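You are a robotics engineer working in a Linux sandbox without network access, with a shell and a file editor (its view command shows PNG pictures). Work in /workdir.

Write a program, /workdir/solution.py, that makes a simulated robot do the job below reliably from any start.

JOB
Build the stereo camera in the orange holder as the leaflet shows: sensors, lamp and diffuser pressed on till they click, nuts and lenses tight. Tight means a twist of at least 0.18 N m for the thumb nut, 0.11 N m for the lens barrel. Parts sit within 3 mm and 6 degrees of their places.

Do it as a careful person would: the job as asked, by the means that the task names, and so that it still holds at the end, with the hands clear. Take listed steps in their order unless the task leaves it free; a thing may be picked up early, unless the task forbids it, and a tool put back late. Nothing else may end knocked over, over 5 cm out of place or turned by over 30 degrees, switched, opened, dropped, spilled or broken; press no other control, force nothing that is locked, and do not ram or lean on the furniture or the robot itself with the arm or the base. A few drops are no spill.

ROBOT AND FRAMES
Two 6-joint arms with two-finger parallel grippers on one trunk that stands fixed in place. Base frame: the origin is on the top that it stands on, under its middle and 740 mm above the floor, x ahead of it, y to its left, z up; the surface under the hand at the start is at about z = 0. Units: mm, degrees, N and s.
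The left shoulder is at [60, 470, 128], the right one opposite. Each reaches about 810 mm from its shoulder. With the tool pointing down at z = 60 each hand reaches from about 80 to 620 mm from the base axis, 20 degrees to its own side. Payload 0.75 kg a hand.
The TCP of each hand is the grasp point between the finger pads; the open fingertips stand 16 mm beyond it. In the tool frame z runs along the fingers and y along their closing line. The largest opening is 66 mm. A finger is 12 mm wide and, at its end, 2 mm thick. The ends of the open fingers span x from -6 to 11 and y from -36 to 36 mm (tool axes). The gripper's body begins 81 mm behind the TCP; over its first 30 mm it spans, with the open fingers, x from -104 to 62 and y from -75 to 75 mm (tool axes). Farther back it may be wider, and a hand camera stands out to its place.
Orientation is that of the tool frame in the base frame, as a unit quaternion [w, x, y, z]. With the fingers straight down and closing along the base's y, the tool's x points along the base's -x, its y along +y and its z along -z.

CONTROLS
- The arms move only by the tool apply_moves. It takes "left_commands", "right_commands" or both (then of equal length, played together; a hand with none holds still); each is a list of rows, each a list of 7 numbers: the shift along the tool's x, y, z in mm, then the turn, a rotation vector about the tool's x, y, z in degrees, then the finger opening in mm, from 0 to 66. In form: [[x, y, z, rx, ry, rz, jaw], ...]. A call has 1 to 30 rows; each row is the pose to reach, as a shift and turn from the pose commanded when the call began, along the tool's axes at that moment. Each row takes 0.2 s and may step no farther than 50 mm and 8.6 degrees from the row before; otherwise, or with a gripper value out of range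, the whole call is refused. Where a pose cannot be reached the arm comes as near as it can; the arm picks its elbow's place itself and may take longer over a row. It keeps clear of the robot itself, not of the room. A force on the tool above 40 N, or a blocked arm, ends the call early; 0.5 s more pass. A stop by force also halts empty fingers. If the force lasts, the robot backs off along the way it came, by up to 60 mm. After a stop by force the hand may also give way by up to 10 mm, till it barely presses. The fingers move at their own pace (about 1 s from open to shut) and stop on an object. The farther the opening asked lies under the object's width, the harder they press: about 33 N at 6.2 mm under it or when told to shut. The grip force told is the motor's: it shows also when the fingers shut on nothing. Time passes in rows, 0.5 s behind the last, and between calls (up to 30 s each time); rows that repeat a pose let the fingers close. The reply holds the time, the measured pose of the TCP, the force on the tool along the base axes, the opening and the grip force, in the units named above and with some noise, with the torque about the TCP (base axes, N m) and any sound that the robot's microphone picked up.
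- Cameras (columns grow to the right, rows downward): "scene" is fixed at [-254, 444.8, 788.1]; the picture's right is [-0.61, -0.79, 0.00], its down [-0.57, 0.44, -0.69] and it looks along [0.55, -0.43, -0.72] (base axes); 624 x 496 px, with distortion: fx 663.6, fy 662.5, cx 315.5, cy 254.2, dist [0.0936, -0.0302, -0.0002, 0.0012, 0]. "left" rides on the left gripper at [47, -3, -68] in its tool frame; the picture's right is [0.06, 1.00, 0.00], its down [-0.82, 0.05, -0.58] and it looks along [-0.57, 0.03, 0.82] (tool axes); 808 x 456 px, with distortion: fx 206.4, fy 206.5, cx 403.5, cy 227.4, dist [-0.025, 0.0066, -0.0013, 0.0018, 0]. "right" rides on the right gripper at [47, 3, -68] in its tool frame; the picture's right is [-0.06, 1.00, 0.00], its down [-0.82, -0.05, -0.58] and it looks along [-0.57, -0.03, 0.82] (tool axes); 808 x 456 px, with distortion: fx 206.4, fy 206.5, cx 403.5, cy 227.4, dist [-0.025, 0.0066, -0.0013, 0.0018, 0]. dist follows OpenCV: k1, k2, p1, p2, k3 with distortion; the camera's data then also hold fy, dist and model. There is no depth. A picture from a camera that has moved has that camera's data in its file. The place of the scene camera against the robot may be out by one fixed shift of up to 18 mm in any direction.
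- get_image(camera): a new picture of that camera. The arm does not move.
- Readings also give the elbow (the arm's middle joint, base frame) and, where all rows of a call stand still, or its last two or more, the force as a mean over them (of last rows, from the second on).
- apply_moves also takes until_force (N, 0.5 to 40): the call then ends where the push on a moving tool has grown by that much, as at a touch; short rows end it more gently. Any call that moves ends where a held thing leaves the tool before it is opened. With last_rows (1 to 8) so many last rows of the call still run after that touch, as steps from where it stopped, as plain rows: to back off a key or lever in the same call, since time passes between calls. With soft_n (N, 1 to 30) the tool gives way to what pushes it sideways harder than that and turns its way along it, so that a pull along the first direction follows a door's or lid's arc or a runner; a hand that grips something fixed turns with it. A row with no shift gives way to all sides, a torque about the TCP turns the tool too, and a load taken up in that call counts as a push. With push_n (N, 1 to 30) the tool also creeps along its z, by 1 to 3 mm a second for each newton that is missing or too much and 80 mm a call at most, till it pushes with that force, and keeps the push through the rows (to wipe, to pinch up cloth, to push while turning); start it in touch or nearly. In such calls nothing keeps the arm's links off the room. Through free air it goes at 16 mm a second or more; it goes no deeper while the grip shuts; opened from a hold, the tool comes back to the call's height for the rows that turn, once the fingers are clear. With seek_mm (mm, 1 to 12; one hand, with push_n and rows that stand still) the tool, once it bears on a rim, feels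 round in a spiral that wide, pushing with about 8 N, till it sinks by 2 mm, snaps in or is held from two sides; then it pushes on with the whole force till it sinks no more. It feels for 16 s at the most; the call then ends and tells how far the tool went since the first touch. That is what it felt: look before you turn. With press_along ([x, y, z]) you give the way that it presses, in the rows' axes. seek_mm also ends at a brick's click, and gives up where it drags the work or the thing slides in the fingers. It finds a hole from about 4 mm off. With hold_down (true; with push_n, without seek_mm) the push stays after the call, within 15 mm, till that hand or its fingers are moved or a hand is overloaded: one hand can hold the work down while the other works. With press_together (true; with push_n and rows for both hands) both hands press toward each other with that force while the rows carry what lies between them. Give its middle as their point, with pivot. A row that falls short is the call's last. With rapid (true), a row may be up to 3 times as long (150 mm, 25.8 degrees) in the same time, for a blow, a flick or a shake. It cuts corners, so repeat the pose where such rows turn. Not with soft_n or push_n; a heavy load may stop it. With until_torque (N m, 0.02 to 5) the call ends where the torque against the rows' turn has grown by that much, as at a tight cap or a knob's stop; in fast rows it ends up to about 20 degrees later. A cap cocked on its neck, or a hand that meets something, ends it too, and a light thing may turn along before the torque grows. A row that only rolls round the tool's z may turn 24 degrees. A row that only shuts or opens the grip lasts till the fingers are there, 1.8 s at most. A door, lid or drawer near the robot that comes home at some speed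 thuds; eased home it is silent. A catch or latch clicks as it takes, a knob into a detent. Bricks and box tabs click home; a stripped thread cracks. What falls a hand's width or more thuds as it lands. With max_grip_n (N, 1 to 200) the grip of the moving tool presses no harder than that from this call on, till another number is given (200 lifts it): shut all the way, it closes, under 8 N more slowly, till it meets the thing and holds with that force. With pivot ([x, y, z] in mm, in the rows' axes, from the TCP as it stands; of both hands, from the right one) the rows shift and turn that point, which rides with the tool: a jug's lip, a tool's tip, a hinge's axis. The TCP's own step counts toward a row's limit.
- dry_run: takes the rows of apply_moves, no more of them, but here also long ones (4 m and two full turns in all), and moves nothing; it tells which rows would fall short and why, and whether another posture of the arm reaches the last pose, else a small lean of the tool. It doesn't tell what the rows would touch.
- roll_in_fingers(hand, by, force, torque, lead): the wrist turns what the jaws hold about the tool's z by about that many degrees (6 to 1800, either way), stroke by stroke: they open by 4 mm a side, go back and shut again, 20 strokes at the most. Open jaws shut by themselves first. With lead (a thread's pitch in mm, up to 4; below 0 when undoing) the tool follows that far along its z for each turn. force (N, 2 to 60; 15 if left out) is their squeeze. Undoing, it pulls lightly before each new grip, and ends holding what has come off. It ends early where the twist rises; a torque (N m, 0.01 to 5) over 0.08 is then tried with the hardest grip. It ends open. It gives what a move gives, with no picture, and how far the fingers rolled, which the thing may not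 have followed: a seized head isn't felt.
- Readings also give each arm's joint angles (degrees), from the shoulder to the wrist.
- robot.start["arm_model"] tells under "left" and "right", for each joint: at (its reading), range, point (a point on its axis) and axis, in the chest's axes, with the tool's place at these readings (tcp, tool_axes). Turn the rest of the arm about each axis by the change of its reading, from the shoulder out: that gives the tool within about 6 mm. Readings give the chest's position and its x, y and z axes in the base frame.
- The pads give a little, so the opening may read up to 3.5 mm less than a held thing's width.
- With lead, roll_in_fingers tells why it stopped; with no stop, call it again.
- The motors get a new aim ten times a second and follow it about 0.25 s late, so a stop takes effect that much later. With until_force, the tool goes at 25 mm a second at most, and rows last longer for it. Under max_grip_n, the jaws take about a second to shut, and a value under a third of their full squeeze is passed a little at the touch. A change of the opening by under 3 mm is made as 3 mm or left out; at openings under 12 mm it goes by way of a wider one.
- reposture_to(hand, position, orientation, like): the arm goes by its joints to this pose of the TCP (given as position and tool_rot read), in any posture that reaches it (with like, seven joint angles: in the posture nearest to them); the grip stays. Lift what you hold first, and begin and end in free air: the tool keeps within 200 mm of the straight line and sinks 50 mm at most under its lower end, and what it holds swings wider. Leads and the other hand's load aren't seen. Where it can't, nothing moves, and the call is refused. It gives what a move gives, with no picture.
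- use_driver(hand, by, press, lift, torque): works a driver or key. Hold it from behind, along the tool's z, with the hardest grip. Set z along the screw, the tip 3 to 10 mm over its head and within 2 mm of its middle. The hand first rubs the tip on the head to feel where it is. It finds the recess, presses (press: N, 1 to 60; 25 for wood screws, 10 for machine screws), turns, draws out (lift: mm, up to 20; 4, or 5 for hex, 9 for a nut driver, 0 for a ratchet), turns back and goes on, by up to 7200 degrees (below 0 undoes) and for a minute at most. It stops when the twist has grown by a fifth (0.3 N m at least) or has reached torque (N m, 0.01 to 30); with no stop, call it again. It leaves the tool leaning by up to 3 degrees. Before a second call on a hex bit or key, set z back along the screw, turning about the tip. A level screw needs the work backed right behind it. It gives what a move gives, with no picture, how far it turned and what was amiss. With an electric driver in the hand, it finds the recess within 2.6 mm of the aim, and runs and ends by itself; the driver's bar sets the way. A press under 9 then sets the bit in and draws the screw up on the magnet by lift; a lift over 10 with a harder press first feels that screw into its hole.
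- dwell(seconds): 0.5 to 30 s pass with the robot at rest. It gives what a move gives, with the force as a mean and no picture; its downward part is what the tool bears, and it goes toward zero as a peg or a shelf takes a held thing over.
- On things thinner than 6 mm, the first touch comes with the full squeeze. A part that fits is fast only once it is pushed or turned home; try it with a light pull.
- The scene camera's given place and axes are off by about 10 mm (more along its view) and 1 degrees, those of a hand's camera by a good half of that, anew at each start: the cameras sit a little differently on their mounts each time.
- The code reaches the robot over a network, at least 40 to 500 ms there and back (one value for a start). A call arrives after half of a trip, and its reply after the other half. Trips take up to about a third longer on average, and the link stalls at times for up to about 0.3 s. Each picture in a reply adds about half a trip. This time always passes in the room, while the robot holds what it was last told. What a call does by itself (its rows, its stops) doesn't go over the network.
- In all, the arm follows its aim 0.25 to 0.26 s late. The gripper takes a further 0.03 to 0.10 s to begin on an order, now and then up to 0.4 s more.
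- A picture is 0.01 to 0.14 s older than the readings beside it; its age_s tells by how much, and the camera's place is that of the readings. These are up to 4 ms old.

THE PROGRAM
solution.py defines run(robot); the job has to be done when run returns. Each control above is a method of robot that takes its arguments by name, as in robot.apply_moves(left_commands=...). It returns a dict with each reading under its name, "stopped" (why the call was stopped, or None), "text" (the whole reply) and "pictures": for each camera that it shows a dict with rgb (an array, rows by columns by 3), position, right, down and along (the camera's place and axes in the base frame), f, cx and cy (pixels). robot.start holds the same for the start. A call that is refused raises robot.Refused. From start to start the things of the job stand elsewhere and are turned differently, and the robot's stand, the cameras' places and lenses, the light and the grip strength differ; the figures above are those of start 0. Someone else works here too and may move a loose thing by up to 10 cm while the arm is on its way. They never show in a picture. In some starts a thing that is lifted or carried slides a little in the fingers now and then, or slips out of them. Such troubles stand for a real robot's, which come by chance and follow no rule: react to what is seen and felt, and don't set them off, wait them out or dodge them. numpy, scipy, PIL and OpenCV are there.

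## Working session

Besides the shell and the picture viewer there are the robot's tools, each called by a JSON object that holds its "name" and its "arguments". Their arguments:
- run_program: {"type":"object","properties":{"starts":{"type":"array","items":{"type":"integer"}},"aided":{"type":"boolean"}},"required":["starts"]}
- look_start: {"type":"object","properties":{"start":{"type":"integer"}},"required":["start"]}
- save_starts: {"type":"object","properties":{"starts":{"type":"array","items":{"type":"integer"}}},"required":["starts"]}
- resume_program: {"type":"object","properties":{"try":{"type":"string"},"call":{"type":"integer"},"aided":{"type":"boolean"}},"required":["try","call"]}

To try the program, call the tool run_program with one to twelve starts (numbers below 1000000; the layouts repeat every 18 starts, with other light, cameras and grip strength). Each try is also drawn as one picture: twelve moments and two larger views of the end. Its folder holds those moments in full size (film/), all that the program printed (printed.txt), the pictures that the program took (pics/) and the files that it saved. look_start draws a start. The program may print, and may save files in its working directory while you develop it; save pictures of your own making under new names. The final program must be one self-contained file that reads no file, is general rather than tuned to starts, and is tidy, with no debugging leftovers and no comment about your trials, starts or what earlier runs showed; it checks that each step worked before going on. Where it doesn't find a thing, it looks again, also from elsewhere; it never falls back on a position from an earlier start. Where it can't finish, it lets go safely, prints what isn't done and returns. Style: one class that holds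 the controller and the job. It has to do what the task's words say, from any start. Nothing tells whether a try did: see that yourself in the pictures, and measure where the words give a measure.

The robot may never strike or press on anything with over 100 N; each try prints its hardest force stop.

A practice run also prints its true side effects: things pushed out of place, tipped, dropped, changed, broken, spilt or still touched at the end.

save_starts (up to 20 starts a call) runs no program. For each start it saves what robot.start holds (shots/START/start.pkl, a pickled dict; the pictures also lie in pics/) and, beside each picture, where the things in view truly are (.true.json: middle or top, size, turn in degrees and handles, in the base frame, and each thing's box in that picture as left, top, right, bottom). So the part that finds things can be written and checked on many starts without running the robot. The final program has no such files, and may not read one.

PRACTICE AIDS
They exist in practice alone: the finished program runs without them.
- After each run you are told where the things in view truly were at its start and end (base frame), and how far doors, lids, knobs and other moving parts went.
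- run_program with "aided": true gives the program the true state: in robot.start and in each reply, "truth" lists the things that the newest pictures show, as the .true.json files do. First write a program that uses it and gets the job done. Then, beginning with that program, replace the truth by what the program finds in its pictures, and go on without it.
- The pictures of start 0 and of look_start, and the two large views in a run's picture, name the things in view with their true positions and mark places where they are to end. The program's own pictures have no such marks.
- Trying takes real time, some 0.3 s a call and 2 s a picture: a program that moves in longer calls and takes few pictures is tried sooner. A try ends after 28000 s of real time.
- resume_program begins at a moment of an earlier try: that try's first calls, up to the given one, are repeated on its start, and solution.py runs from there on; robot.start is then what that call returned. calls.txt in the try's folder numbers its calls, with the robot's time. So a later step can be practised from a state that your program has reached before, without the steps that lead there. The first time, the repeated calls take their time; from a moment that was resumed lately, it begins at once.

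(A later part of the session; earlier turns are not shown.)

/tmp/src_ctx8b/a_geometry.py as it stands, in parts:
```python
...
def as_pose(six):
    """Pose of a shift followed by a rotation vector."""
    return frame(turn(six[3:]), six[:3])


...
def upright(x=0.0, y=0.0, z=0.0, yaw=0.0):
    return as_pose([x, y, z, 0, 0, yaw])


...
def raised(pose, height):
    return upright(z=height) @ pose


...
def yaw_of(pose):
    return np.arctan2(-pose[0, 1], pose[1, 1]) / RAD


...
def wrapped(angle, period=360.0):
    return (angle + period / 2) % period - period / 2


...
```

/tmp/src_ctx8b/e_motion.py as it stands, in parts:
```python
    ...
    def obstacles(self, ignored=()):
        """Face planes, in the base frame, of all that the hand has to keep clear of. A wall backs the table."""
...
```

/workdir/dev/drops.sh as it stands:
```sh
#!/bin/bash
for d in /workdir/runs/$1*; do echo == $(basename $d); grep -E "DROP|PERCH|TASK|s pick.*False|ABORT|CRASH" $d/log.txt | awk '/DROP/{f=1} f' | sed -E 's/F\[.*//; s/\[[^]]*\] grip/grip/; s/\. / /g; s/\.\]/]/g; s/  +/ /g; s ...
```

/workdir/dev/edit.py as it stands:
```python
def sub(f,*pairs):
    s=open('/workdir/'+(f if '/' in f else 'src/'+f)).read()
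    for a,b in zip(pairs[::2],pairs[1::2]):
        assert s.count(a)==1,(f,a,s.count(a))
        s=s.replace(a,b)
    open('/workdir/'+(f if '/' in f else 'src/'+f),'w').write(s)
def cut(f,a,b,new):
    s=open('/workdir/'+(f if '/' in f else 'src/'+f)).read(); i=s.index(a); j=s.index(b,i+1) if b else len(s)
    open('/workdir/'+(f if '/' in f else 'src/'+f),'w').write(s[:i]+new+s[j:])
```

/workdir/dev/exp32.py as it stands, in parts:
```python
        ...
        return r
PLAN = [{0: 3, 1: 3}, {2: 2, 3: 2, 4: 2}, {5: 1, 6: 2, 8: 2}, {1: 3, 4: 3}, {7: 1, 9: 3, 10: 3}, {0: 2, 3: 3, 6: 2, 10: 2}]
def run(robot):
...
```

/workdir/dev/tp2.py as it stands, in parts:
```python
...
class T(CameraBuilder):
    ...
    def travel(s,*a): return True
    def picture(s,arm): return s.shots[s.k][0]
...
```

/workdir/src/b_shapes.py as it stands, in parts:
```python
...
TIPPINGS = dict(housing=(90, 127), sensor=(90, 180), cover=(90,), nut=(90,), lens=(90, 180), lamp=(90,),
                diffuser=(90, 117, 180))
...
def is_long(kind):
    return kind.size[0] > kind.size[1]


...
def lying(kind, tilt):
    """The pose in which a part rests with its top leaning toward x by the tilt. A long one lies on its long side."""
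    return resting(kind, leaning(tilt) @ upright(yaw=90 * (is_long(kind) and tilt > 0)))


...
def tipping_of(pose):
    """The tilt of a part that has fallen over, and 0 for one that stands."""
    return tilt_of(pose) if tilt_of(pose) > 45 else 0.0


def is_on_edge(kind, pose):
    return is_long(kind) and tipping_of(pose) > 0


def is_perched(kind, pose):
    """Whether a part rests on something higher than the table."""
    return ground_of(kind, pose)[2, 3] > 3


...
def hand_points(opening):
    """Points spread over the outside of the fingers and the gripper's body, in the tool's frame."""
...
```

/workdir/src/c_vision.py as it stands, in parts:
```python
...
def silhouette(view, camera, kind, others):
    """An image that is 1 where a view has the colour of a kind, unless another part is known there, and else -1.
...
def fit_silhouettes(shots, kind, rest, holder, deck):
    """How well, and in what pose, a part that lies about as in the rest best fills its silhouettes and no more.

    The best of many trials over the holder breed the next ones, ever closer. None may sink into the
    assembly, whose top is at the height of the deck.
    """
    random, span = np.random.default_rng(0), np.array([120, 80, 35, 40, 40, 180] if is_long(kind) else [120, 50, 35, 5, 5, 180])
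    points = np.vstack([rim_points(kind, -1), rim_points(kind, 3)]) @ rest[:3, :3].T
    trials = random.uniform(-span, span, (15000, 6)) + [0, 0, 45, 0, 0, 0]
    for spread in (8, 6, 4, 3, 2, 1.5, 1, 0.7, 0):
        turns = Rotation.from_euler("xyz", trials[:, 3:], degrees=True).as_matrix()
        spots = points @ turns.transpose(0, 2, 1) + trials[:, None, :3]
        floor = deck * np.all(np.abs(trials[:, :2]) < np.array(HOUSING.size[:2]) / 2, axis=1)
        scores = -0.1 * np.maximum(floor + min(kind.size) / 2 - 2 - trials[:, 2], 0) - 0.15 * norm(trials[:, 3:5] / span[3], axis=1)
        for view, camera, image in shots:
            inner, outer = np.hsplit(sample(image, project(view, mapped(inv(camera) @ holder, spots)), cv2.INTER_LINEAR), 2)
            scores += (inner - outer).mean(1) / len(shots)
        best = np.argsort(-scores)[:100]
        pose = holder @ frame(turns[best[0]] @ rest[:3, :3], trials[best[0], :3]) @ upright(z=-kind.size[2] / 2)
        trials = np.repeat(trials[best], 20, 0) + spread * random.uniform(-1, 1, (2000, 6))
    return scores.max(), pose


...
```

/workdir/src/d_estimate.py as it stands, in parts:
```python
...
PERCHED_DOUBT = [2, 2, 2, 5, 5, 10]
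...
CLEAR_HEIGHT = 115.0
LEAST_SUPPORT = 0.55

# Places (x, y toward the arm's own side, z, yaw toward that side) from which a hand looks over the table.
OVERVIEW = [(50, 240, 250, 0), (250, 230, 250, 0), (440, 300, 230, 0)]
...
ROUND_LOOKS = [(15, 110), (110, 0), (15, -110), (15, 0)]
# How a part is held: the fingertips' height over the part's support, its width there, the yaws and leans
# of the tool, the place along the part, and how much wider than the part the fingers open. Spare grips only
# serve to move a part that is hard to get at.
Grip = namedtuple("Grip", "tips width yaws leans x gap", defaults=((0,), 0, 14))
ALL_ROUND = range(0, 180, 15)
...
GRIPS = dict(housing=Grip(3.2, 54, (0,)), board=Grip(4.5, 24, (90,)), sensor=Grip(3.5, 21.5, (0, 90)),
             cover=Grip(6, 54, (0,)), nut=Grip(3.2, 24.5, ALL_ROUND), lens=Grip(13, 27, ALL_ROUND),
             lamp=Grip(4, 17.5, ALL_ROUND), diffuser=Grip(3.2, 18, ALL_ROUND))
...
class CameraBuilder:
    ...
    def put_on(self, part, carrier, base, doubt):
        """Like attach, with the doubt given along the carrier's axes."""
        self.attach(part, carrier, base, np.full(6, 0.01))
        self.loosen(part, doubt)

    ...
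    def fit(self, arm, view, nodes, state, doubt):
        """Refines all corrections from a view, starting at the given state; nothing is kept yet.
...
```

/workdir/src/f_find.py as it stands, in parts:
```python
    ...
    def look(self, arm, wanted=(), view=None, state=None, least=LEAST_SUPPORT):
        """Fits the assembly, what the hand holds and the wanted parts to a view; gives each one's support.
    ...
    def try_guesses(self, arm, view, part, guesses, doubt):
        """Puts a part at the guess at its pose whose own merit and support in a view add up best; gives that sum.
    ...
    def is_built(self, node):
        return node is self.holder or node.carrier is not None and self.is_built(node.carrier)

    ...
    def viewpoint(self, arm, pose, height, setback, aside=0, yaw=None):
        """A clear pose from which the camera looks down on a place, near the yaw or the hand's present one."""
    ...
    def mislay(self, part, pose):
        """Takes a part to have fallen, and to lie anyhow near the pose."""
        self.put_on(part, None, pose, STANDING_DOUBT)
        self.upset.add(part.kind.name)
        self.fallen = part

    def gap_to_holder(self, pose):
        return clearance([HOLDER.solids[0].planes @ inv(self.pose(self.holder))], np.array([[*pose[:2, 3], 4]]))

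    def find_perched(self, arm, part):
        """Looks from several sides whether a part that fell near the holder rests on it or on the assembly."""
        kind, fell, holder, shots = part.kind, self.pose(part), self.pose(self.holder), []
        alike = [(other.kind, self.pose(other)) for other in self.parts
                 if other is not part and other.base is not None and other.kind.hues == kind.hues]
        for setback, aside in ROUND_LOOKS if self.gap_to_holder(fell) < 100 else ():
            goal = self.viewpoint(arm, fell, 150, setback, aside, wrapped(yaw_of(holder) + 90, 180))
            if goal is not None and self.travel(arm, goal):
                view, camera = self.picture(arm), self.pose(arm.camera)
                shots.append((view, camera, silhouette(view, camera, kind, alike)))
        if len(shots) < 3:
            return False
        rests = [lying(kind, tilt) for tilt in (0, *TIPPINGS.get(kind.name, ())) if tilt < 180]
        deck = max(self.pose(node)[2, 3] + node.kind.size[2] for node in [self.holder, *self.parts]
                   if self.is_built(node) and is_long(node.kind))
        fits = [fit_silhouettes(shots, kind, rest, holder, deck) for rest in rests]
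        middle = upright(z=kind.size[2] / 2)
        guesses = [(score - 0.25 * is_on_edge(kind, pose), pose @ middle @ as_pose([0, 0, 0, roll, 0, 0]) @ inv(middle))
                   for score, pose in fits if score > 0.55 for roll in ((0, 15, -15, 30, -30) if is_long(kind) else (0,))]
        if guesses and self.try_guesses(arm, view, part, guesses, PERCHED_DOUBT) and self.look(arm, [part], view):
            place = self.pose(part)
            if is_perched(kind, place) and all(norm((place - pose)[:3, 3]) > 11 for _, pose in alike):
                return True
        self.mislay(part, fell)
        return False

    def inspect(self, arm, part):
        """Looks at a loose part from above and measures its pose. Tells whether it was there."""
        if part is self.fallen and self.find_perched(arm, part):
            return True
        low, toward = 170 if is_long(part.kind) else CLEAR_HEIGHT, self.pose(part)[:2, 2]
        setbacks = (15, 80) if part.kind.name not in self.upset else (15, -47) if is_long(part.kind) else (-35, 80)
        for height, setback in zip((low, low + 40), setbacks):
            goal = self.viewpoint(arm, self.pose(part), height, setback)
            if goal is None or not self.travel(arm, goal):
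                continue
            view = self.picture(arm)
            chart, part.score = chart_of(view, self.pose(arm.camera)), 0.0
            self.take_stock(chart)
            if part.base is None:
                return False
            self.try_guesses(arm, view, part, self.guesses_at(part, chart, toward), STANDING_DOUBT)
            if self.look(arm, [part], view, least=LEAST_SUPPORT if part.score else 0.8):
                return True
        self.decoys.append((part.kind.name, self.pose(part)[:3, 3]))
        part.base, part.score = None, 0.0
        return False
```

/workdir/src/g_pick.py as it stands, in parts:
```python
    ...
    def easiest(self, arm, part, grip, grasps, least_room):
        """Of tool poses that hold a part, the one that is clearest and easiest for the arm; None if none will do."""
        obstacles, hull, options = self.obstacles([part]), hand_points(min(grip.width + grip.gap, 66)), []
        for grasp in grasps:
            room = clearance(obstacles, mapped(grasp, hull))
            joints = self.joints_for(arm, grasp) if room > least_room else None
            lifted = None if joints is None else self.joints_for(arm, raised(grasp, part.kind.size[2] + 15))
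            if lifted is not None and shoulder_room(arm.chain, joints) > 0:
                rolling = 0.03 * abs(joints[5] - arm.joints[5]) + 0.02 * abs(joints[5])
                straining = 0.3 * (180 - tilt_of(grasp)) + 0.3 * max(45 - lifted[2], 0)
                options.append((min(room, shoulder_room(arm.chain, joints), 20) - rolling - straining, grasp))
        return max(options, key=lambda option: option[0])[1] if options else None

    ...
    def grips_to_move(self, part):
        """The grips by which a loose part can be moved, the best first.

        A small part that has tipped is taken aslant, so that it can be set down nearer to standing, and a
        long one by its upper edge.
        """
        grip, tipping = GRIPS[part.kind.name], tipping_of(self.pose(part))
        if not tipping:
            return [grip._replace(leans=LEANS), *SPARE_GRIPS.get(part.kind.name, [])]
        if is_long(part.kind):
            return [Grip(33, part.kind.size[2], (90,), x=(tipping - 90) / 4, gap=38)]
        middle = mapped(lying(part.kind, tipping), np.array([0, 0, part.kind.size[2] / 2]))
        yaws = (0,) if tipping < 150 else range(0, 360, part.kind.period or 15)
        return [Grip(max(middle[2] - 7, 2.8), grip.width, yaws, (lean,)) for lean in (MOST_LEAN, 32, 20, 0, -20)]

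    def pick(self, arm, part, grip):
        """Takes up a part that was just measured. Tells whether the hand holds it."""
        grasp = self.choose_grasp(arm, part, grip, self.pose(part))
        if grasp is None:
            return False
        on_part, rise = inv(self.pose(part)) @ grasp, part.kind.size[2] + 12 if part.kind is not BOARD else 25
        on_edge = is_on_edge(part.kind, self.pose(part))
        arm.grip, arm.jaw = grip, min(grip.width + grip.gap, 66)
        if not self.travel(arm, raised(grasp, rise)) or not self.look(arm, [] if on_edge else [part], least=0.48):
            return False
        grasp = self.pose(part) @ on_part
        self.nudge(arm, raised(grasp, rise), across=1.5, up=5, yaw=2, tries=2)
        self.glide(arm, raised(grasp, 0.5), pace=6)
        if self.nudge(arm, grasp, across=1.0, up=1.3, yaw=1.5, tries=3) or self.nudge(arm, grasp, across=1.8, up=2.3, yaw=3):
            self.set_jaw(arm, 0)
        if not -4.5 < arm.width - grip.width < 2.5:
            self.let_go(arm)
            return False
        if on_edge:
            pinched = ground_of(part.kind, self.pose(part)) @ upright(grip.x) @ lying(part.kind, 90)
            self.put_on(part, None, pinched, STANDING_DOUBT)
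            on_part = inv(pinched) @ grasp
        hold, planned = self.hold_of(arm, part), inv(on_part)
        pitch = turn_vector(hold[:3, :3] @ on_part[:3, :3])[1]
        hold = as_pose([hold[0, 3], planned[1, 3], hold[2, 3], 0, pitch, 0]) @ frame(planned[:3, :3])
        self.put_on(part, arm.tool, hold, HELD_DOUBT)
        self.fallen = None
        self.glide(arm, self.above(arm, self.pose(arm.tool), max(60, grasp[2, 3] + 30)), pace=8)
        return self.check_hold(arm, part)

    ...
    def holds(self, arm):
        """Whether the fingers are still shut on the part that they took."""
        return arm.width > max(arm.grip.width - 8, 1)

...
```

```bash
cd /workdir; python3 - <<'E'
import sys; sys.path.insert(0,'dev')
from edit import *
cut('f_find.py','    def find_perched','    def inspect','''    def find_perched(self, arm, part):
        """Looks from several sides whether a part that fell near the holder rests on it or on the assembly.

        Of a small part only the middle and the way of its sides are found: it is taken to stand there.
        """
        kind, fell, holder, shots = part.kind, self.pose(part), self.pose(self.holder), []
        alike = [(other.kind, self.pose(other)) for other in self.parts
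                 if other is not part and other.base is not None and other.kind.hues == kind.hues]
        for setback, aside in ROUND_LOOKS if self.gap_to_holder(fell) < 100 else ():
            goal = self.viewpoint(arm, fell, 150, setback, aside, wrapped(yaw_of(holder) + 90, 180))
            if goal is not None and self.travel(arm, goal):
                view, camera = self.picture(arm), self.pose(arm.camera)
                shots.append((view, camera, silhouette(view, camera, kind, alike)))
        if len(shots) < 3:
            return False
        deck = max(self.pose(node)[2, 3] + node.kind.size[2] for node in [self.holder, *self.parts]
                   if self.is_built(node) and is_long(node.kind))
        fits = [fit_silhouettes(shots, kind, lying(kind, tilt), holder, deck)
                for tilt in (0, *TIPPINGS.get(kind.name, ())) if tilt < 180]
        (score, pose), down = max(fits, key=lambda fit: fit[0]), upright(z=-kind.size[2] / 2)
        self.put_on(part, None, upright(*pose[:3, 3], yaw_of(pose)) @ down, PERCHED_DOUBT)
        seen = score > LEAST_FILL and self.gap_to_holder(pose) < kind.size[0] / 2
        if seen and is_long(kind):
            guesses = [(score - 0.25 * is_on_edge(kind, pose), pose @ as_pose([0, 0, 0, roll, 0, 0]) @ down)
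                       for score, pose in fits if score > LEAST_FILL for roll in (0, 15, -15, 30, -30)]
            self.try_guesses(arm, view, part, guesses, PERCHED_DOUBT)
            seen = self.look(arm, [part], view)
        if seen and is_perched(kind, self.pose(part)) and all(norm((self.pose(part) - other)[:3, 3]) > 11 for _, other in alike):
            return True
        self.mislay(part, fell)
        return False

''')
sub('c_vision.py','''trials[best[0], :3]) @ upright(z=-kind.size[2] / 2)''','''trials[best[0], :3])''',
'''    """How well, and in what pose, a part that lies about as in the rest best fills its silhouettes and no more.
''','''    """How well a part that lies about as in the rest can fill its silhouettes, and the pose of its middle then.
''')
sub('d_estimate.py','LEAST_SUPPORT = 0.55\n','LEAST_SUPPORT = 0.55\nLEAST_FILL = 0.57\n',
'''# of the tool, the place along the part, and how much wider than the part the fingers open. Spare grips only
# serve to move a part that is hard to get at.
Grip = namedtuple("Grip", "tips width yaws leans x gap", defaults=((0,), 0, 14))''',
'''# of the tool, the place along the part, how much wider than the part the fingers open, and how far from its
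# width they may stop. Spare grips only serve to move a part that is hard to get at.
Grip = namedtuple("Grip", "tips width yaws leans x gap slack", defaults=((0,), 0, 14, 4.5))''')
sub('g_pick.py','''        long one by its upper edge.
        """
        grip, tipping = GRIPS[part.kind.name], tipping_of(self.pose(part))
''','''        long one by its upper edge. A small one that is perched is taken round its middle, however it lies.
        """
        grip, tipping = GRIPS[part.kind.name], tipping_of(self.pose(part))
        if is_perched(part.kind, self.pose(part)) and not is_long(part.kind):
            return [Grip(part.kind.size[2] / 2 - depth, 22, yaws, gap=part.kind.size[0] - 3, slack=13)
                    for yaws in ((0, 90), ALL_ROUND) for depth in (5, 2, -1)]
''',
'''        on_edge = is_on_edge(part.kind, self.pose(part))
        arm.grip, arm.jaw = grip, min(grip.width + grip.gap, 66)
        if not self.travel(arm, raised(grasp, rise)) or not self.look(arm, [] if on_edge else [part], least=0.48):''',
'''        on_edge = is_on_edge(part.kind, self.pose(part))
        arm.grip, arm.jaw, wanted = grip, min(grip.width + grip.gap, 66), [] if on_edge or grip.slack > 5 else [part]
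        if not self.travel(arm, raised(grasp, rise)) or not self.look(arm, wanted, least=0.48):''',
'if not -4.5 < arm.width - grip.width < 2.5:','if not -grip.slack < arm.width - grip.width < grip.slack - 2:',
'max(arm.grip.width - 8, 1)','max(arm.grip.width - arm.grip.slack - 3.5, 1)')
sub('dev/exp32.py','PLAN = [{0: 3, 1: 3}, {2: 2, 3: 2, 4: 2}, {5: 1, 6: 2, 8: 2}, {1: 3, 4: 3}, {7: 1, 9: 3, 10: 3}, {0: 2, 3: 3, 6: 2, 10: 2}]',
'PLAN = [{2: 3, 3: 3}, {9: 3, 10: 3}, {5: 2, 6: 2, 8: 2}, {2: 2, 3: 2, 9: 2}, {10: 4}, {7: 2, 8: 2, 9: 1, 10: 2}]')
E
python3 dev/tp2.py 056 2>&1 | cut -c1-150 | grep -v "board"; ./build.sh dev/wrap.py dev/exp32.py
```

```text
126 61 housing true [-3  -0  36 ] t3 | True [-2  0 33] t5 1.5 0.71 | 0.4 0.47 0.84
126 115 housing true [-5  0  36 ] t3 | True [-2 -1 34] t2 1.65 0.81 | 0.41 0.45 0.84
126 153 housing true [-27  22  38 ] t4 | True [-24  21  38] t4 1.73 0.92 | 0.4 0.81
126 207 housing true [-26  22  38 ] t4 | True [-24  22  37] t4 1.93 0.94 | 0.51 1.0
126 246 housing true [16  1  41 ] t0 | True [18 -1 35] t3 1.59 0.79 | 0.36 0.48 0.8
127 109 sensor true [37  8  34 ] t0 | True [37  4 38] t0 0 0 |
127 164 sensor true [-34  29  33 ] t0 | True [-34  21  37] t0 0 0 |
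127 238 sensor true [38  9  33 ] t0 | False  0 0 |
128 193 nut true [-8  0  54 ] t17 | True [-12  -5  54] t0 0 0 |
128 339 nut true [75  22  51 ] t0 | True [71 17 51] t0 0 0 |
128 379 nut true [89  -6  56 ] t27 | True [ 85 -13  50] t0 0 0 |
129 297 cover true [-27  44  37 ] t34 | True [-25  40  37] t34 1.81 0.94 | 0.43 0.87
129 314 cover true [-31  85  16 ] t177 | False  1.57 0.5 | 0.36 1.08
129 338 cover true [-31  84  16 ] t177 | True [-29  81  20] t4 1.53 0.58 | 0.96
130 378 lens true [-45  -14  59 ] t90 | True [-44 -18  56] t0 0 0 |
130 513 lens true [-44  -13  59 ] t92 | True [-43 -20  58] t0 0 0 |
131 70 housing true [ 7  2  41 ] t0 | True [ 8 -2 39] t1 1.6 0.81 | 0.32 0.48 0.77
131 124 housing true [ 6  3  41 ] t0 | True [ 8 -2 39] t1 1.66 0.88 | 0.34 0.8
131 163 housing true [19  7  41 ] t0 | True [21  2 40] t1 1.72 0.85 | 0.39 0.49 0.85
131 266 sensor true [32  4  33 ] t0 | False  0 0 |
131 310 sensor true [32  5  33 ] t0 | True [-37   0  36] t0 0 0 |
```

```bash
cd /workdir; sed -i 's/for depth in (5, 2, -1)\]/for depth in (7, 4, 1)]/' src/g_pick.py; ./build.sh dev/wrap.py dev/exp32.py
```

```text
(no output)
```

{"name": "run_program", "arguments": {"starts": [132,133,134,135,136,137], "aided": true}}

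```text
start 132: the program ran to its end; ended at 1228 s after 578 calls; force stops 0; side effects: none; picture: runs/057_start132/film.png
truly, at the start (base frame, mm): camera housing middle [96.0, 197.0, 24.0], turned 67.0 degrees; camera board middle [312.0, 215.0, 8.0], turned -123.0 degrees; camera cover middle [497.0, -325.0, 15.0], turned 175.0 degrees; image sensor middle [504.0, 268.0, 7.0], turned -157.0 degrees; thumb nut middle [423.0, 8.0, 6.0], turned -178.0 degrees; lens barrel middle [237.0, -223.0, 14.0], turned 4.0 degrees; image sensor middle [529.0, 357.0, 7.0], turned -120.0 degrees; thumb nut middle [300.0, -338.0, 6.0], turned -153.0 degrees; lens barrel middle [445.0, -398.0, 14.0], turned -80.0 degrees; fill lamp middle [275.0, -129.0, 11.0], turned 85.0 degrees; lamp diffuser middle [271.0, -172.0, 8.0], turned 3.0 degrees; camera leaflet middle [570.0, -8.0, 133.0], turned -91.0 degrees
truly, at the end (base frame, mm): camera housing middle [341.0, -20.0, 32.0], turned 90.0 degrees; camera board middle [341.0, -21.0, 32.0], turned -90.0 degrees; camera cover middle [497.0, -325.0, 15.0], turned 175.0 degrees; image sensor middle [341.0, 15.0, 33.0], turned -180.0 degrees; thumb nut middle [423.0, 8.0, 6.0], turned -178.0 degrees; lens barrel middle [237.0, -223.0, 14.0], turned 4.0 degrees; image sensor middle [341.0, -57.0, 33.0], turned 90.0 degrees; lens barrel middle [445.0, -398.0, 14.0], turned -80.0 degrees; fill lamp middle [275.0, -129.0, 11.0], turned 85.0 degrees; lamp diffuser middle [271.0, -172.0, 8.0], turned 3.0 degrees; camera leaflet middle [571.0, -11.0, 133.0], turned -91.0 degrees
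ABORT

start 133: the program ran to its end; ended at 2174 s after 921 calls; force stops 0; side effects: wc dome is still touched; picture: runs/057_start133/film.png
truly, at the start (base frame, mm): camera housing middle [199.0, 208.0, 24.0], turned -115.0 degrees; camera board middle [358.0, 399.0, 8.0], turned -126.0 degrees; camera cover middle [235.0, -4.0, 15.0], turned 133.0 degrees; image sensor middle [578.0, 352.0, 7.0], turned -36.0 degrees; thumb nut middle [399.0, -46.0, 6.0], turned -96.0 degrees; lens barrel middle [153.0, -223.0, 14.0], turned 83.0 degrees; image sensor middle [512.0, 444.0, 7.0], turned -15.0 degrees; thumb nut middle [321.0, 159.0, 6.0], turned 94.0 degrees; lens barrel middle [450.0, 98.0, 14.0], turned -44.0 degrees; fill lamp middle [436.0, -102.0, 11.0], turned -59.0 degrees; lamp diffuser middle [465.0, -321.0, 8.0], turned -148.0 degrees; camera leaflet middle [628.0, 68.0, 133.0], turned -92.0 degrees
truly, at the end (base frame, mm): camera housing middle [391.0, 130.0, 32.0], turned -90.0 degrees; camera cover middle [391.0, 129.0, 36.0], turned 90.0 degrees; thumb nut middle [391.0, 48.0, 51.0], turned -68.0 degrees; lens barrel middle [391.0, 93.0, 59.0], turned -30.0 degrees; thumb nut middle [391.0, 212.0, 51.0], turned 90.0 degrees; lens barrel middle [391.0, 165.0, 59.0], turned -95.0 degrees; fill lamp middle [391.0, 129.0, 55.0], turned 159.0 degrees; lamp diffuser middle [307.0, 105.0, 149.0], turned -3.0 degrees; camera leaflet middle [628.0, 68.0, 133.0], turned -92.0 degrees
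ABORT

start 134: the program ran to its end; ended at 1777 s after 770 calls; force stops 0; side effects: none; picture: runs/057_start134/film.png
truly, at the start (base frame, mm): camera housing middle [186.0, 291.0, 24.0], turned -11.0 degrees; camera board middle [403.0, 432.0, 8.0], turned 8.0 degrees; camera cover middle [535.0, -363.0, 15.0], turned -63.0 degrees; image sensor middle [281.0, 202.0, 7.0], turned 30.0 degrees; thumb nut middle [437.0, -181.0, 6.0], turned -22.0 degrees; lens barrel middle [465.0, -23.0, 14.0], turned -139.0 degrees; image sensor middle [327.0, 70.0, 7.0], turned 141.0 degrees; thumb nut middle [333.0, -360.0, 6.0], turned 91.0 degrees; lens barrel middle [317.0, -157.0, 14.0], turned -80.0 degrees; fill lamp middle [335.0, -66.0, 11.0], turned 151.0 degrees; lamp diffuser middle [209.0, -177.0, 8.0], turned 106.0 degrees; camera leaflet middle [614.0, 7.0, 133.0], turned -86.0 degrees
truly, at the end (base frame, mm): camera housing middle [390.0, 30.0, 32.0], turned -90.0 degrees; camera cover middle [390.0, 30.0, 36.0], turned 90.0 degrees; thumb nut middle [390.0, -52.0, 51.0], turned -76.0 degrees; lens barrel middle [390.0, -6.0, 59.0], turned -24.0 degrees; thumb nut middle [391.0, 112.0, 51.0], turned 126.0 degrees; lens barrel middle [391.0, 66.0, 59.0], turned -85.0 degrees; fill lamp middle [331.0, -75.0, 11.0], turned 156.0 degrees; lamp diffuser middle [209.0, -177.0, 8.0], turned 106.0 degrees; camera leaflet middle [614.0, 7.0, 133.0], turned -86.0 degrees
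ABORT

start 135: the program ran to its end; ended at 2016 s after 915 calls; force stops 0; side effects: none; picture: runs/057_start135/film.png
truly, at the start (base frame, mm): camera housing middle [322.0, 379.0, 24.0], turned -61.0 degrees; camera board middle [51.0, 205.0, 8.0], turned 54.0 degrees; camera cover middle [274.0, -191.0, 15.0], turned -123.0 degrees; image sensor middle [470.0, 519.0, 7.0], turned 128.0 degrees; thumb nut middle [47.0, -162.0, 6.0], turned -163.0 degrees; lens barrel middle [113.0, -89.0, 14.0], turned -174.0 degrees; image sensor middle [219.0, 166.0, 7.0], turned -111.0 degrees; thumb nut middle [179.0, 51.0, 6.0], turned -178.0 degrees; lens barrel middle [232.0, 92.0, 14.0], turned 90.0 degrees; fill lamp middle [124.0, 80.0, 11.0], turned -35.0 degrees; lamp diffuser middle [145.0, -257.0, 8.0], turned -153.0 degrees; camera leaflet middle [539.0, 130.0, 133.0], turned -90.0 degrees
truly, at the end (base frame, mm): camera housing middle [290.0, 129.0, 32.0], turned -90.0 degrees; camera cover middle [290.0, 129.0, 36.0], turned 89.0 degrees; thumb nut middle [289.0, 47.0, 51.0], turned -161.0 degrees; lens barrel middle [291.0, 165.0, 59.0], turned 177.0 degrees; thumb nut middle [291.0, 211.0, 51.0], turned -173.0 degrees; lens barrel middle [290.0, 93.0, 59.0], turned 32.0 degrees; fill lamp middle [286.0, 216.0, 67.0], turned -49.0 degrees; lamp diffuser middle [145.0, -257.0, 8.0], turned -153.0 degrees; camera leaflet middle [539.0, 130.0, 133.0], turned -90.0 degrees
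ABORT

start 136: the program ran to its end; ended at 1060 s after 543 calls; force stops 1, the hardest at 45 N; side effects: none; picture: runs/057_start136/film.png
truly, at the start (base frame, mm): camera housing middle [120.0, 219.0, 24.0], turned -133.0 degrees; camera board middle [152.0, -36.0, 8.0], turned -175.0 degrees; camera cover middle [389.0, -233.0, 15.0], turned -88.0 degrees; image sensor middle [272.0, 345.0, 7.0], turned -80.0 degrees; thumb nut middle [364.0, 45.0, 6.0], turned -101.0 degrees; lens barrel middle [302.0, -354.0, 14.0], turned -41.0 degrees; image sensor middle [389.0, 219.0, 7.0], turned 11.0 degrees; thumb nut middle [289.0, -290.0, 6.0], turned -2.0 degrees; lens barrel middle [255.0, -209.0, 14.0], turned 34.0 degrees; lamp diffuser middle [319.0, -164.0, 8.0], turned -78.0 degrees; camera leaflet middle [539.0, 30.0, 133.0], turned -90.0 degrees
truly, at the end (base frame, mm): camera housing middle [182.0, -5.0, 24.0], turned -91.0 degrees; camera cover middle [182.0, -5.0, 28.0], turned -91.0 degrees; thumb nut middle [183.0, 77.0, 43.0], turned -127.0 degrees; lens barrel middle [181.0, -41.0, 51.0], turned -59.0 degrees; thumb nut middle [181.0, -87.0, 43.0], turned -4.0 degrees; lens barrel middle [182.0, 31.0, 51.0], turned 11.0 degrees; fill lamp middle [182.0, -5.0, 48.0], turned -168.0 degrees; lamp diffuser middle [181.0, -5.0, 63.0], turned -115.0 degrees; camera leaflet middle [539.0, 30.0, 133.0], turned -90.0 degrees
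ABORT

start 137: the program ran to its end; ended at 1359 s after 603 calls; force stops 0; side effects: none; picture: runs/057_start137/film.png
truly, at the start (base frame, mm): camera housing middle [83.0, 328.0, 24.0], turned -173.0 degrees; camera board middle [260.0, 427.0, 8.0], turned 112.0 degrees; camera cover middle [391.0, -185.0, 15.0], turned -157.0 degrees; image sensor middle [375.0, 469.0, 7.0], turned -152.0 degrees; thumb nut middle [239.0, -272.0, 6.0], turned 71.0 degrees; lens barrel middle [174.0, -226.0, 14.0], turned 133.0 degrees; image sensor middle [150.0, 159.0, 7.0], turned -44.0 degrees; thumb nut middle [267.0, -29.0, 6.0], turned 50.0 degrees; lens barrel middle [140.0, 63.0, 14.0], turned 34.0 degrees; fill lamp middle [4.0, -150.0, 11.0], turned -120.0 degrees; lamp diffuser middle [155.0, -8.0, 8.0], turned -169.0 degrees; camera leaflet middle [464.0, 134.0, 133.0], turned -93.0 degrees
truly, at the end (base frame, mm): camera housing middle [240.0, 130.0, 32.0], turned -90.0 degrees; camera cover middle [240.0, 129.0, 36.0], turned -90.0 degrees; thumb nut middle [239.0, 48.0, 51.0], turned 76.0 degrees; lens barrel middle [181.0, 136.0, 18.0], turned 79.0 degrees; thumb nut middle [241.0, 212.0, 51.0], turned 49.0 degrees; lens barrel middle [240.0, 165.0, 59.0], turned 107.0 degrees; fill lamp middle [4.0, -150.0, 11.0], turned -120.0 degrees; lamp diffuser middle [155.0, -8.0, 8.0], turned -169.0 degrees; camera leaflet middle [464.0, 134.0, 133.0], turned -93.0 degrees
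ABORT
```

```bash
cd /workdir; dev/drops.sh 057
```

```text
== 057_start132
109 DROP sensor guide true [38 -2 34] t0;119 PERCH True [0.76, 0.82] [37 -1 31] t0 0.95 true [38 -2 34] t0
150 DROP sensor true [18 84 7] t180;160 PERCH False [0.14, 0.2] true [18 84 7] t180
193 DROP sensor true [101 74 7] t180;203 PERCH False [0.13, 0.16] true [101 74 7] t180;207 pick l sensor grip21.5/1 ;215 PERCH False [0.14, 0.15] true [101 74 7] t180;273 TASK 2 True
310 DROP sensor true [37 -5 33] t0;320 PERCH False [0.13, 0.14] true [37 -5 33] t0;324 pick r sensor grip21.5/1 ;332 PERCH False [0.17, 0.21] true [37 -5 33] t0
405 DROP sensor true [-34 64 7] t180;415 PERCH False [0.12, 0.15] true [-34 64 7] t180
464 DROP sensor true [-59 -20 37] t90;474 PERCH False [0.42, 0.54] true [-59 -20 37] t90;528 PERCH True [0.45, 0.65] [-64 -20 35] t0 0.0 true [-59 -20 37] t90;578 TASK 3 True;578 ABORT;
== 057_start133
495 DROP lamp true [ 92 -82 9] t90;505 PERCH False [0.26, 0.33] true [ 92 -82 9] t90
539 DROP lamp true [47 17 55] t0;549 PERCH True [1.05, 0.97] [52 18 55] t0 1.0 true [47 17 55] t0
580 DROP lamp true [-1 14 55] t0;590 PERCH True [1.03, 0.9] [ 4 13 53] t0 0.94 true [-1 14 55] t0;636 TASK 9 True
669 DROP diffuser true [507 21 9] t90;679 PERCH False [0.25, 0.32, 0.28] true [507 21 9] t90
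721 DROP diffuser true [ 150 -115 9] t90;731 PERCH False [0.29, 0.39, 0.36] true [ 150 -115 9] t90
803 DROP diffuser guide true [-7 -1 75] t90;813 PERCH True [0.92, 1.1, 1.18] [-3 -4 71] t0 0.8 true [-7 -1 75] t90;917 PERCH False [0.35, 0.44, 0.43] true [-31 18 144] t82;921 ABORT;
== 057_start134
238 DROP nut true [ 2 4 55] t20;248 PERCH True [1.09, 1.2] [ 1 10 55] t0 0.85 true [ 2 4 55] t20
279 DROP nut true [47 7 54] t15;289 PERCH True [0.99, 1.04] [46 12 54] t0 0.86 true [47 7 54] t15;372 TASK 5 True
392 DROP nut true [83 -6 51] t0;402 PERCH True [0.87, 0.95] [-77 -9 58] t0 0.87 true [83 -6 51] t0
435 DROP nut true [83 -6 51] t0;445 PERCH True [1.03, 1.13] [-43 -17 56] t0 0.74 true [83 -6 51] t0;530 TASK 6 True;599 TASK 7 True
640 DROP lens true [37 -5 59] t0;651 PERCH True [0.94, 0.84] [-24 22 57] t0 0.8 true [37 -5 59] t0
683 DROP lens true [37 -5 59] t0;693 PERCH False [0.31, 0.5] true [37 -5 59] t0;770 TASK 8 True;770 ABORT;
== 057_start135
98 DROP sensor true [-38 17 33] t0;108 PERCH True [0.94, 0.93] [-38 20 31] t0 0.98 true [-38 17 33] t0
137 DROP sensor true [ 8 77 7] t180;147 PERCH False [0.12, 0.14] true [ 8 77 7] t180;171 pick l sensor grip21.5/1 ;194 TASK 2 True
229 DROP sensor true [-60 6 37] t90;239 PERCH True [0.58, 0.76] [-62 8 36] t0 1.0 true [-60 6 37] t90
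327 DROP sensor true [223 30 11] t90;337 PERCH False [0.12, 0.15] true [223 30 11] t90;416 TASK 3 True;424 pick r cover grip54/9 ;471 TASK 4 True;542 TASK 5 True;675 TASK 6 True;731 TASK 7 True;786 TASK 8 True
803 DROP lamp true [ -48 -128 9] t90;813 PERCH False [0.27, 0.36] true [ -48 -128 9] t90
846 DROP lamp true [85 2 67] t0;856 PERCH False [0.17, 0.29] true [85 2 67] t0;911 PERCH False [0.42, 0.42] true [85 2 67] t0;915 ABORT;
== 057_start136
504 DROP diffuser guide true [-1 1 70] t0;514 PERCH True [0.83, 1.03, 1.0] [-1 -2 65] t0 0.89 true [-1 1 70] t0;543 ABORT;
== 057_start137
362 DROP lens true [-56 -3 62] t50;372 PERCH True [0.61, 0.72] [-54 -3 56] t0 0.79 true [-56 -3 62] t50
423 DROP lens true [ 15 -12 59] t0;433 PERCH True [0.6, 0.71] [ 20 -14 58] t0 0.82 true [ 15 -12 59] t0;499 TASK 7 True;505 pick r lens grip27/9 
537 DROP lens true [ 6 57 18] t160;547 PERCH False [0.94, 0.77] true [ 6 57 18] t160;553 pick l lens grip27/1 ;561 PERCH False [0.77, 0.64] true [ 6 57 18] t160;565 pick l lens grip27/1 ;573 PERCH False [0.7, 0.6] true [ 6 57 18] t160;577 pick l lens grip27/1 ;585 PERCH False [0.73, 0.61] true [ 6 57 18] t160;599 PERCH False [0.67, 0.6] true [ 6 57 18] t160;603 ABORT;
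```

```bash
cd /workdir; awk '/DROP/{f=1} f' runs/057_start136/log.txt | grep -v "travel" | cut -c1-170 | head -40; echo; awk '/^803 .*DROP/{f=1} f' runs/057_start133/log.txt | grep -v "travel\|fit" | cut -c1-170 | head -24
```

```text
504 977s DROP diffuser guide true [-1.  1. 70.] t0
504 977s MARK dropped
504 977s install l diffuser [ -3.5  -0.1  20.    1.   -0.2 180. ] lamp [-0.2 -0.  23.1  0.  -0.  15. ] [ 0.  0. 16.] gap [-290.8  -26.2 -115.  -109.7 -142.3    0.8] -> Fa
506 981s leave_behind l -> None F[ 3. -7.  3.] w31.0 g0.0
506 981s orient l -> None F[ 3. -7.  3.] w31.0 g0.0
514 994s find_perched l diffuser [292.8  29.6  56.6   0.    0.  -88.9] -> True F[-1.  2. -3.] w66.0 g0.0
514 994s MARK perch
514 994s PERCH True [0.83, 1.03, 1.0] [-1. -2. 65.] t0 0.89 true [-1.  1. 70.] t0
514 994s inspect l diffuser [292.8  29.6  56.6   0.    0.  -88.9] -> True 
516 1001s   fit l 0.88 d [ 0.1 -0.1  0.1  0.  -0.   0. ] hold:1.00 cove:0.99 nut:0.58 nut:0.92 lens:0.93 lens:0.86 lamp:0.48
520 1007s   fit l 0.22 d [ 0.  -0.   0.1 -0.  -0.   0. ] hold:1.00 nut:0.23 lens:0.19 lamp:0.32 diff:0.44
520 1007s   fit l 0.24 d [ 0.  -0.   0.1 -0.  -0.   0. ] hold:1.00 nut:0.24 lens:0.13 lamp:0.32 diff:1.00
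520 1007s   SLID True [-0.1  0.1 -5.2  0.1  2.1  0. ] w 16.9
520 1007s pick l diffuser [ 3.4 -0.1 11.7  0.1 -2.   0. ] grip22/1 -> True F[-3.  5. -9.] w16.9 g24.0
522 1013s   fit l 0.10 d [-0.   0.1 -0.   0.   0.  -0. ] hold:1.00 lens:0.06 lens:0.07 lamp:0.02 diff:0.06
522 1013s   fit l 0.15 d [-0.   0.1 -0.   0.   0.  -0. ] hold:1.00 lens:0.06 lens:0.06 lamp:0.02 diff:0.94
522 1013s   SLID True [ 1.  -0.  -3.7 -0.   7.  -0. ] w 16.7
523 1018s    * apply_moves stopped in row 13 (left hand): the force on the tool passed its limit at 45 N (the readings are from after the {}
525 1020s bear_down l 4 -> 2.9 F[-1.  5. -8.] w16.9 g23.8
527 1024s leave_behind l -> None F[ 2. -7.  1.] w35.9 g0.1
527 1024s put_down l -> None F[ 2. -7.  1.] w35.9 g0.1
527 1024s bring_near  diffuser [181.9  -7.5   0.    0.    0.  -90. ] -> None 
530 1028s   fit l 0.30 d [ 2.6  0.8 -1.1  1.  -1.7  5.5] hold:1.00 nut:0.01 nut:0.29
532 1032s   fit l 0.30 d [-0.4 -0.4 -0.1  0.1 -0.   0.1] hold:1.00 cove:0.11 nut:0.09 nut:0.13 lens:0.06
532 1032s orient l -> None F[ 0. -0. -1.] w65.9 g0.0
534 1036s   fit l 0.14 d [-2.1  0.5 -0.6 -0.1  0.1  0.2] hold:0.97 nut:0.14 lens:0.01 lamp:0.04 diff:0.35
536 1039s   fit l 0.37 d [-0.3  1.1 -0.5  0.1  0.3  0.1] hold:0.98 hous:0.03 cove:0.19 nut:0.20 nut:0.04 lens:0.02 diff:0.39
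536 1039s inspect l diffuser None -> False 
539 1052s orient r -> None F[1. 1. 0.] w30.9 g0.1
541 1056s   fit r 0.37 d [ 0.1  0.   0.   0.1 -0.   0. ] hold:0.90 cove:0.01 nut:0.15 diff:0.30
543 1060s   fit r 0.31 d [ 0.   0.1 -0.   0.  -0.  -0. ] hold:0.93 hous:0.06 diff:0.35
543 1060s inspect r diffuser None -> False 
543 1060s bring_near  diffuser None -> None 
543 1060s ABORT

803 1884s DROP diffuser guide true [-7. -1. 75.] t90
803 1884s MARK dropped
803 1884s install l diffuser [  -3.    -0.9   19.4   10.1    1.4 -164.7] lamp [ 0.2 -0.  23.2  0.  -0.  30. ] [ 0.  0. 16.] gap [-392.7 -131.7 -111.6   85.6  150.8    5.3
805 1889s leave_behind l -> None F[ 7. -8.  3.] w30.9 g0.0
805 1889s orient l -> None F[ 7. -8.  3.] w30.9 g0.0
813 1904s find_perched l diffuser [ 394.4  131.6   62.6   -0.    -0.  -156.3] -> True F[ 0. -2. -2.] w66.0 g0.1
813 1904s MARK perch
813 1904s PERCH True [0.92, 1.1, 1.18] [-3. -4. 71.] t0 0.8 true [-7. -1. 75.] t90
813 1904s inspect l diffuser [ 394.4  131.6   62.6   -0.    -0.  -156.3] -> True 
819 1919s   SLID True [-2.4 -0.  -0.4 -0.  -7.2 -0. ] w 15.6
819 1919s pick l diffuser [-0.   3.2 17.7 -5.6  5.6 89.9] grip22/1 -> True F[ 5. -5.  1.] w15.6 g26.0
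824 1934s bear_down l 4 -> 10.5 F[ 1. -1.  0.] w15.6 g26.3
826 1939s leave_behind l -> None F[ 1. -4.  0.] w35.7 g0.1
826 1939s put_down l -> None F[ 1. -4.  0.] w35.7 g0.1
826 1939s bring_near  diffuser [180.4   1.7   0.    0.    0.  179.8] -> None 
826 1939s orient l -> None F[ 1. -4.  0.] w35.7 g0.1
828 1942s inspect l diffuser [179.5   7.9   0.    0.    0.   87.5] -> True 
836 1964s   SLID True [-0.2  0.  -0.1  0.   0.   0. ] w 15.9
836 1964s pick l diffuser [  -3.4   -0.9   19.4   -0.4   -0.1 -165. ] grip18/1 -> True F[ 2. -5.  0.] w15.9 g25.3
838 1971s   SLID True [-0.4  0.1  0.2  0.  -0.  -0. ] w 15.9
838 1971s MARK high diffuser
843 1982s    hover [ 0.1 -0.4  7.6 -0.1 -0.2  0. ] F[ 1. -2.  0.] w15.9 g26.3
844 1988s    wiggled [-1.5 -1.   3.9 -0.1  0.7  0.1] F[ 3. -3. 13.] w15.9 g26.4
845 1988s   SLID True [-1.   0.2  2.5  0.   6.6 -0. ] w 15.9
```

```bash
cd /workdir; awk '/^845 .*SLID/{f=1} f' runs/057_start133/log.txt | grep -v "travel\|fit" | cut -c1-150 | head -24; ls runs/057_start133 | grep fit08[3-6] | tr '\n' ' '
```

```text
845 1988s   SLID True [-1.   0.2  2.5  0.   6.6 -0. ] w 15.9
845 1988s    lowered True [-1.4 -1.4  1.7  1.6 -5.7  0.1] F[ 3. -3. 13.] w15.9 g26.4
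845 1988s    truth [392, 129]z63 -61 t90
847 1993s bear_down l 5 -> 17.1 F[ 4. -4.  6.] w15.9 g26.0
849 1996s bear_down l 9 -> 23.5 F[0. 0. 4.] w15.9 g26.0
851 1999s bear_down l 12 -> 31.2 F[ 2. -3.  6.] w15.9 g25.9
853 2002s bear_down l 15 -> 31.8 F[ 1. -2.  6.] w15.6 g25.8
855 2006s bear_down l 18 -> 36.4 F[-1. -0.  5.] w15.3 g26.4
856 2006s   SLID True [-2.6 -0.1 -3.1 -0.  -5.8  0. ] w 15.3
856 2006s press  3 -> False 
856 2006s install l diffuser [   0.8    0.4   19.4   -1.5   -0.1 -165. ] lamp [ 0.2  0.  23.2 -0.  -0.  30. ] [ 0.  0. 16.] gap [-389.4 -133.7  -64.3 
859 2016s   SLID True [-1.8 -0.   3.2  0.   8.7 -0. ] w 15.3
862 2024s bear_down l 4 -> 12.3 F[ 0. -1.  1.] w15.3 g26.2
864 2030s leave_behind l -> None F[ 2. -6.  2.] w31.2 g0.0
864 2030s put_down l -> None F[ 2. -6.  2.] w31.2 g0.0
864 2030s orient l -> None F[ 2. -6.  2.] w31.2 g0.0
866 2033s inspect l diffuser None -> False 
909 2151s orient l -> None F[ 0. -0.  0.] w66.0 g0.1
917 2165s find_perched l diffuser [390.5 134.9   0.   -0.    0.   90.8] -> False F[ 6. -6.  1.] w66.0 g0.1
917 2165s MARK perch
917 2165s PERCH False [0.35, 0.44, 0.43] true [-31.  18. 144.] t82
921 2174s inspect l diffuser None -> False 
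921 2174s bring_near  diffuser None -> None 
921 2174s ABORT
fit0830.pkl fit0836.pkl fit0838.pkl fit0840.pkl fit0845.pkl fit0856.pkl fit0859.pkl 
```

```bash
cd /workdir; python3 - <<'E'
import sys; sys.path.insert(0,'dev')
from edit import *
sub('g_pick.py','''        obstacles, hull, options = self.obstacles([part]), hand_points(min(grip.width + grip.gap, 66)), []
''','''        obstacles, options = self.obstacles([part]), []
        hull = np.vstack([hand_points(min(grip.width + grip.gap, 66)), hand_points(grip.width - grip.slack)])
''')
sub('f_find.py','''        self.put_on(part, None, upright(*pose[:3, 3], yaw_of(pose)) @ down, PERCHED_DOUBT)
        seen = score > LEAST_FILL and self.gap_to_holder(pose) < kind.size[0] / 2
''','''        standing = upright(*pose[:2, 3], max((pose + down)[2, 3], 3.5), yaw_of(pose))
        self.put_on(part, None, standing, PERCHED_DOUBT)
        seen = score > LEAST_FILL and self.gap_to_holder(pose) < kind.size[0] / 2 + 3
''','''max((pose + down)[2, 3], 3.5)''','''max(pose[2, 3] - kind.size[2] / 2, 3.5)''')
E
./build.sh dev/wrap.py dev/full.py; cat dev/full.py; cat dev/final_truth.py
```

```text
def run(robot):
    import traceback
    c = Dev(robot)
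    try: c.build(); c.log('END')
    except Exception: c.log('CRASH', traceback.format_exc()[-1500:]); print('DEV CRASH')
import glob,pickle,sys
for d in sorted(glob.glob(f'/workdir/runs/{sys.argv[1]}*')):
    fs=sorted(glob.glob(d+'/fit*.pkl')); T={}
    for f in fs[-2:]:
        for t in pickle.load(open(f,'rb'))['truth'] or []: T[t['name'],round(t['centre'][0]/25),round(t['centre'][1]/25)]=t
    print(d.split('/')[-1],*[f"{t['name'].split()[1][:4]}:{t['foot_top_z'][0]}/t{t['tilt']}".replace('.0','') for k,t in sorted(T.items()) if 'leaf' not in t['name']])
```

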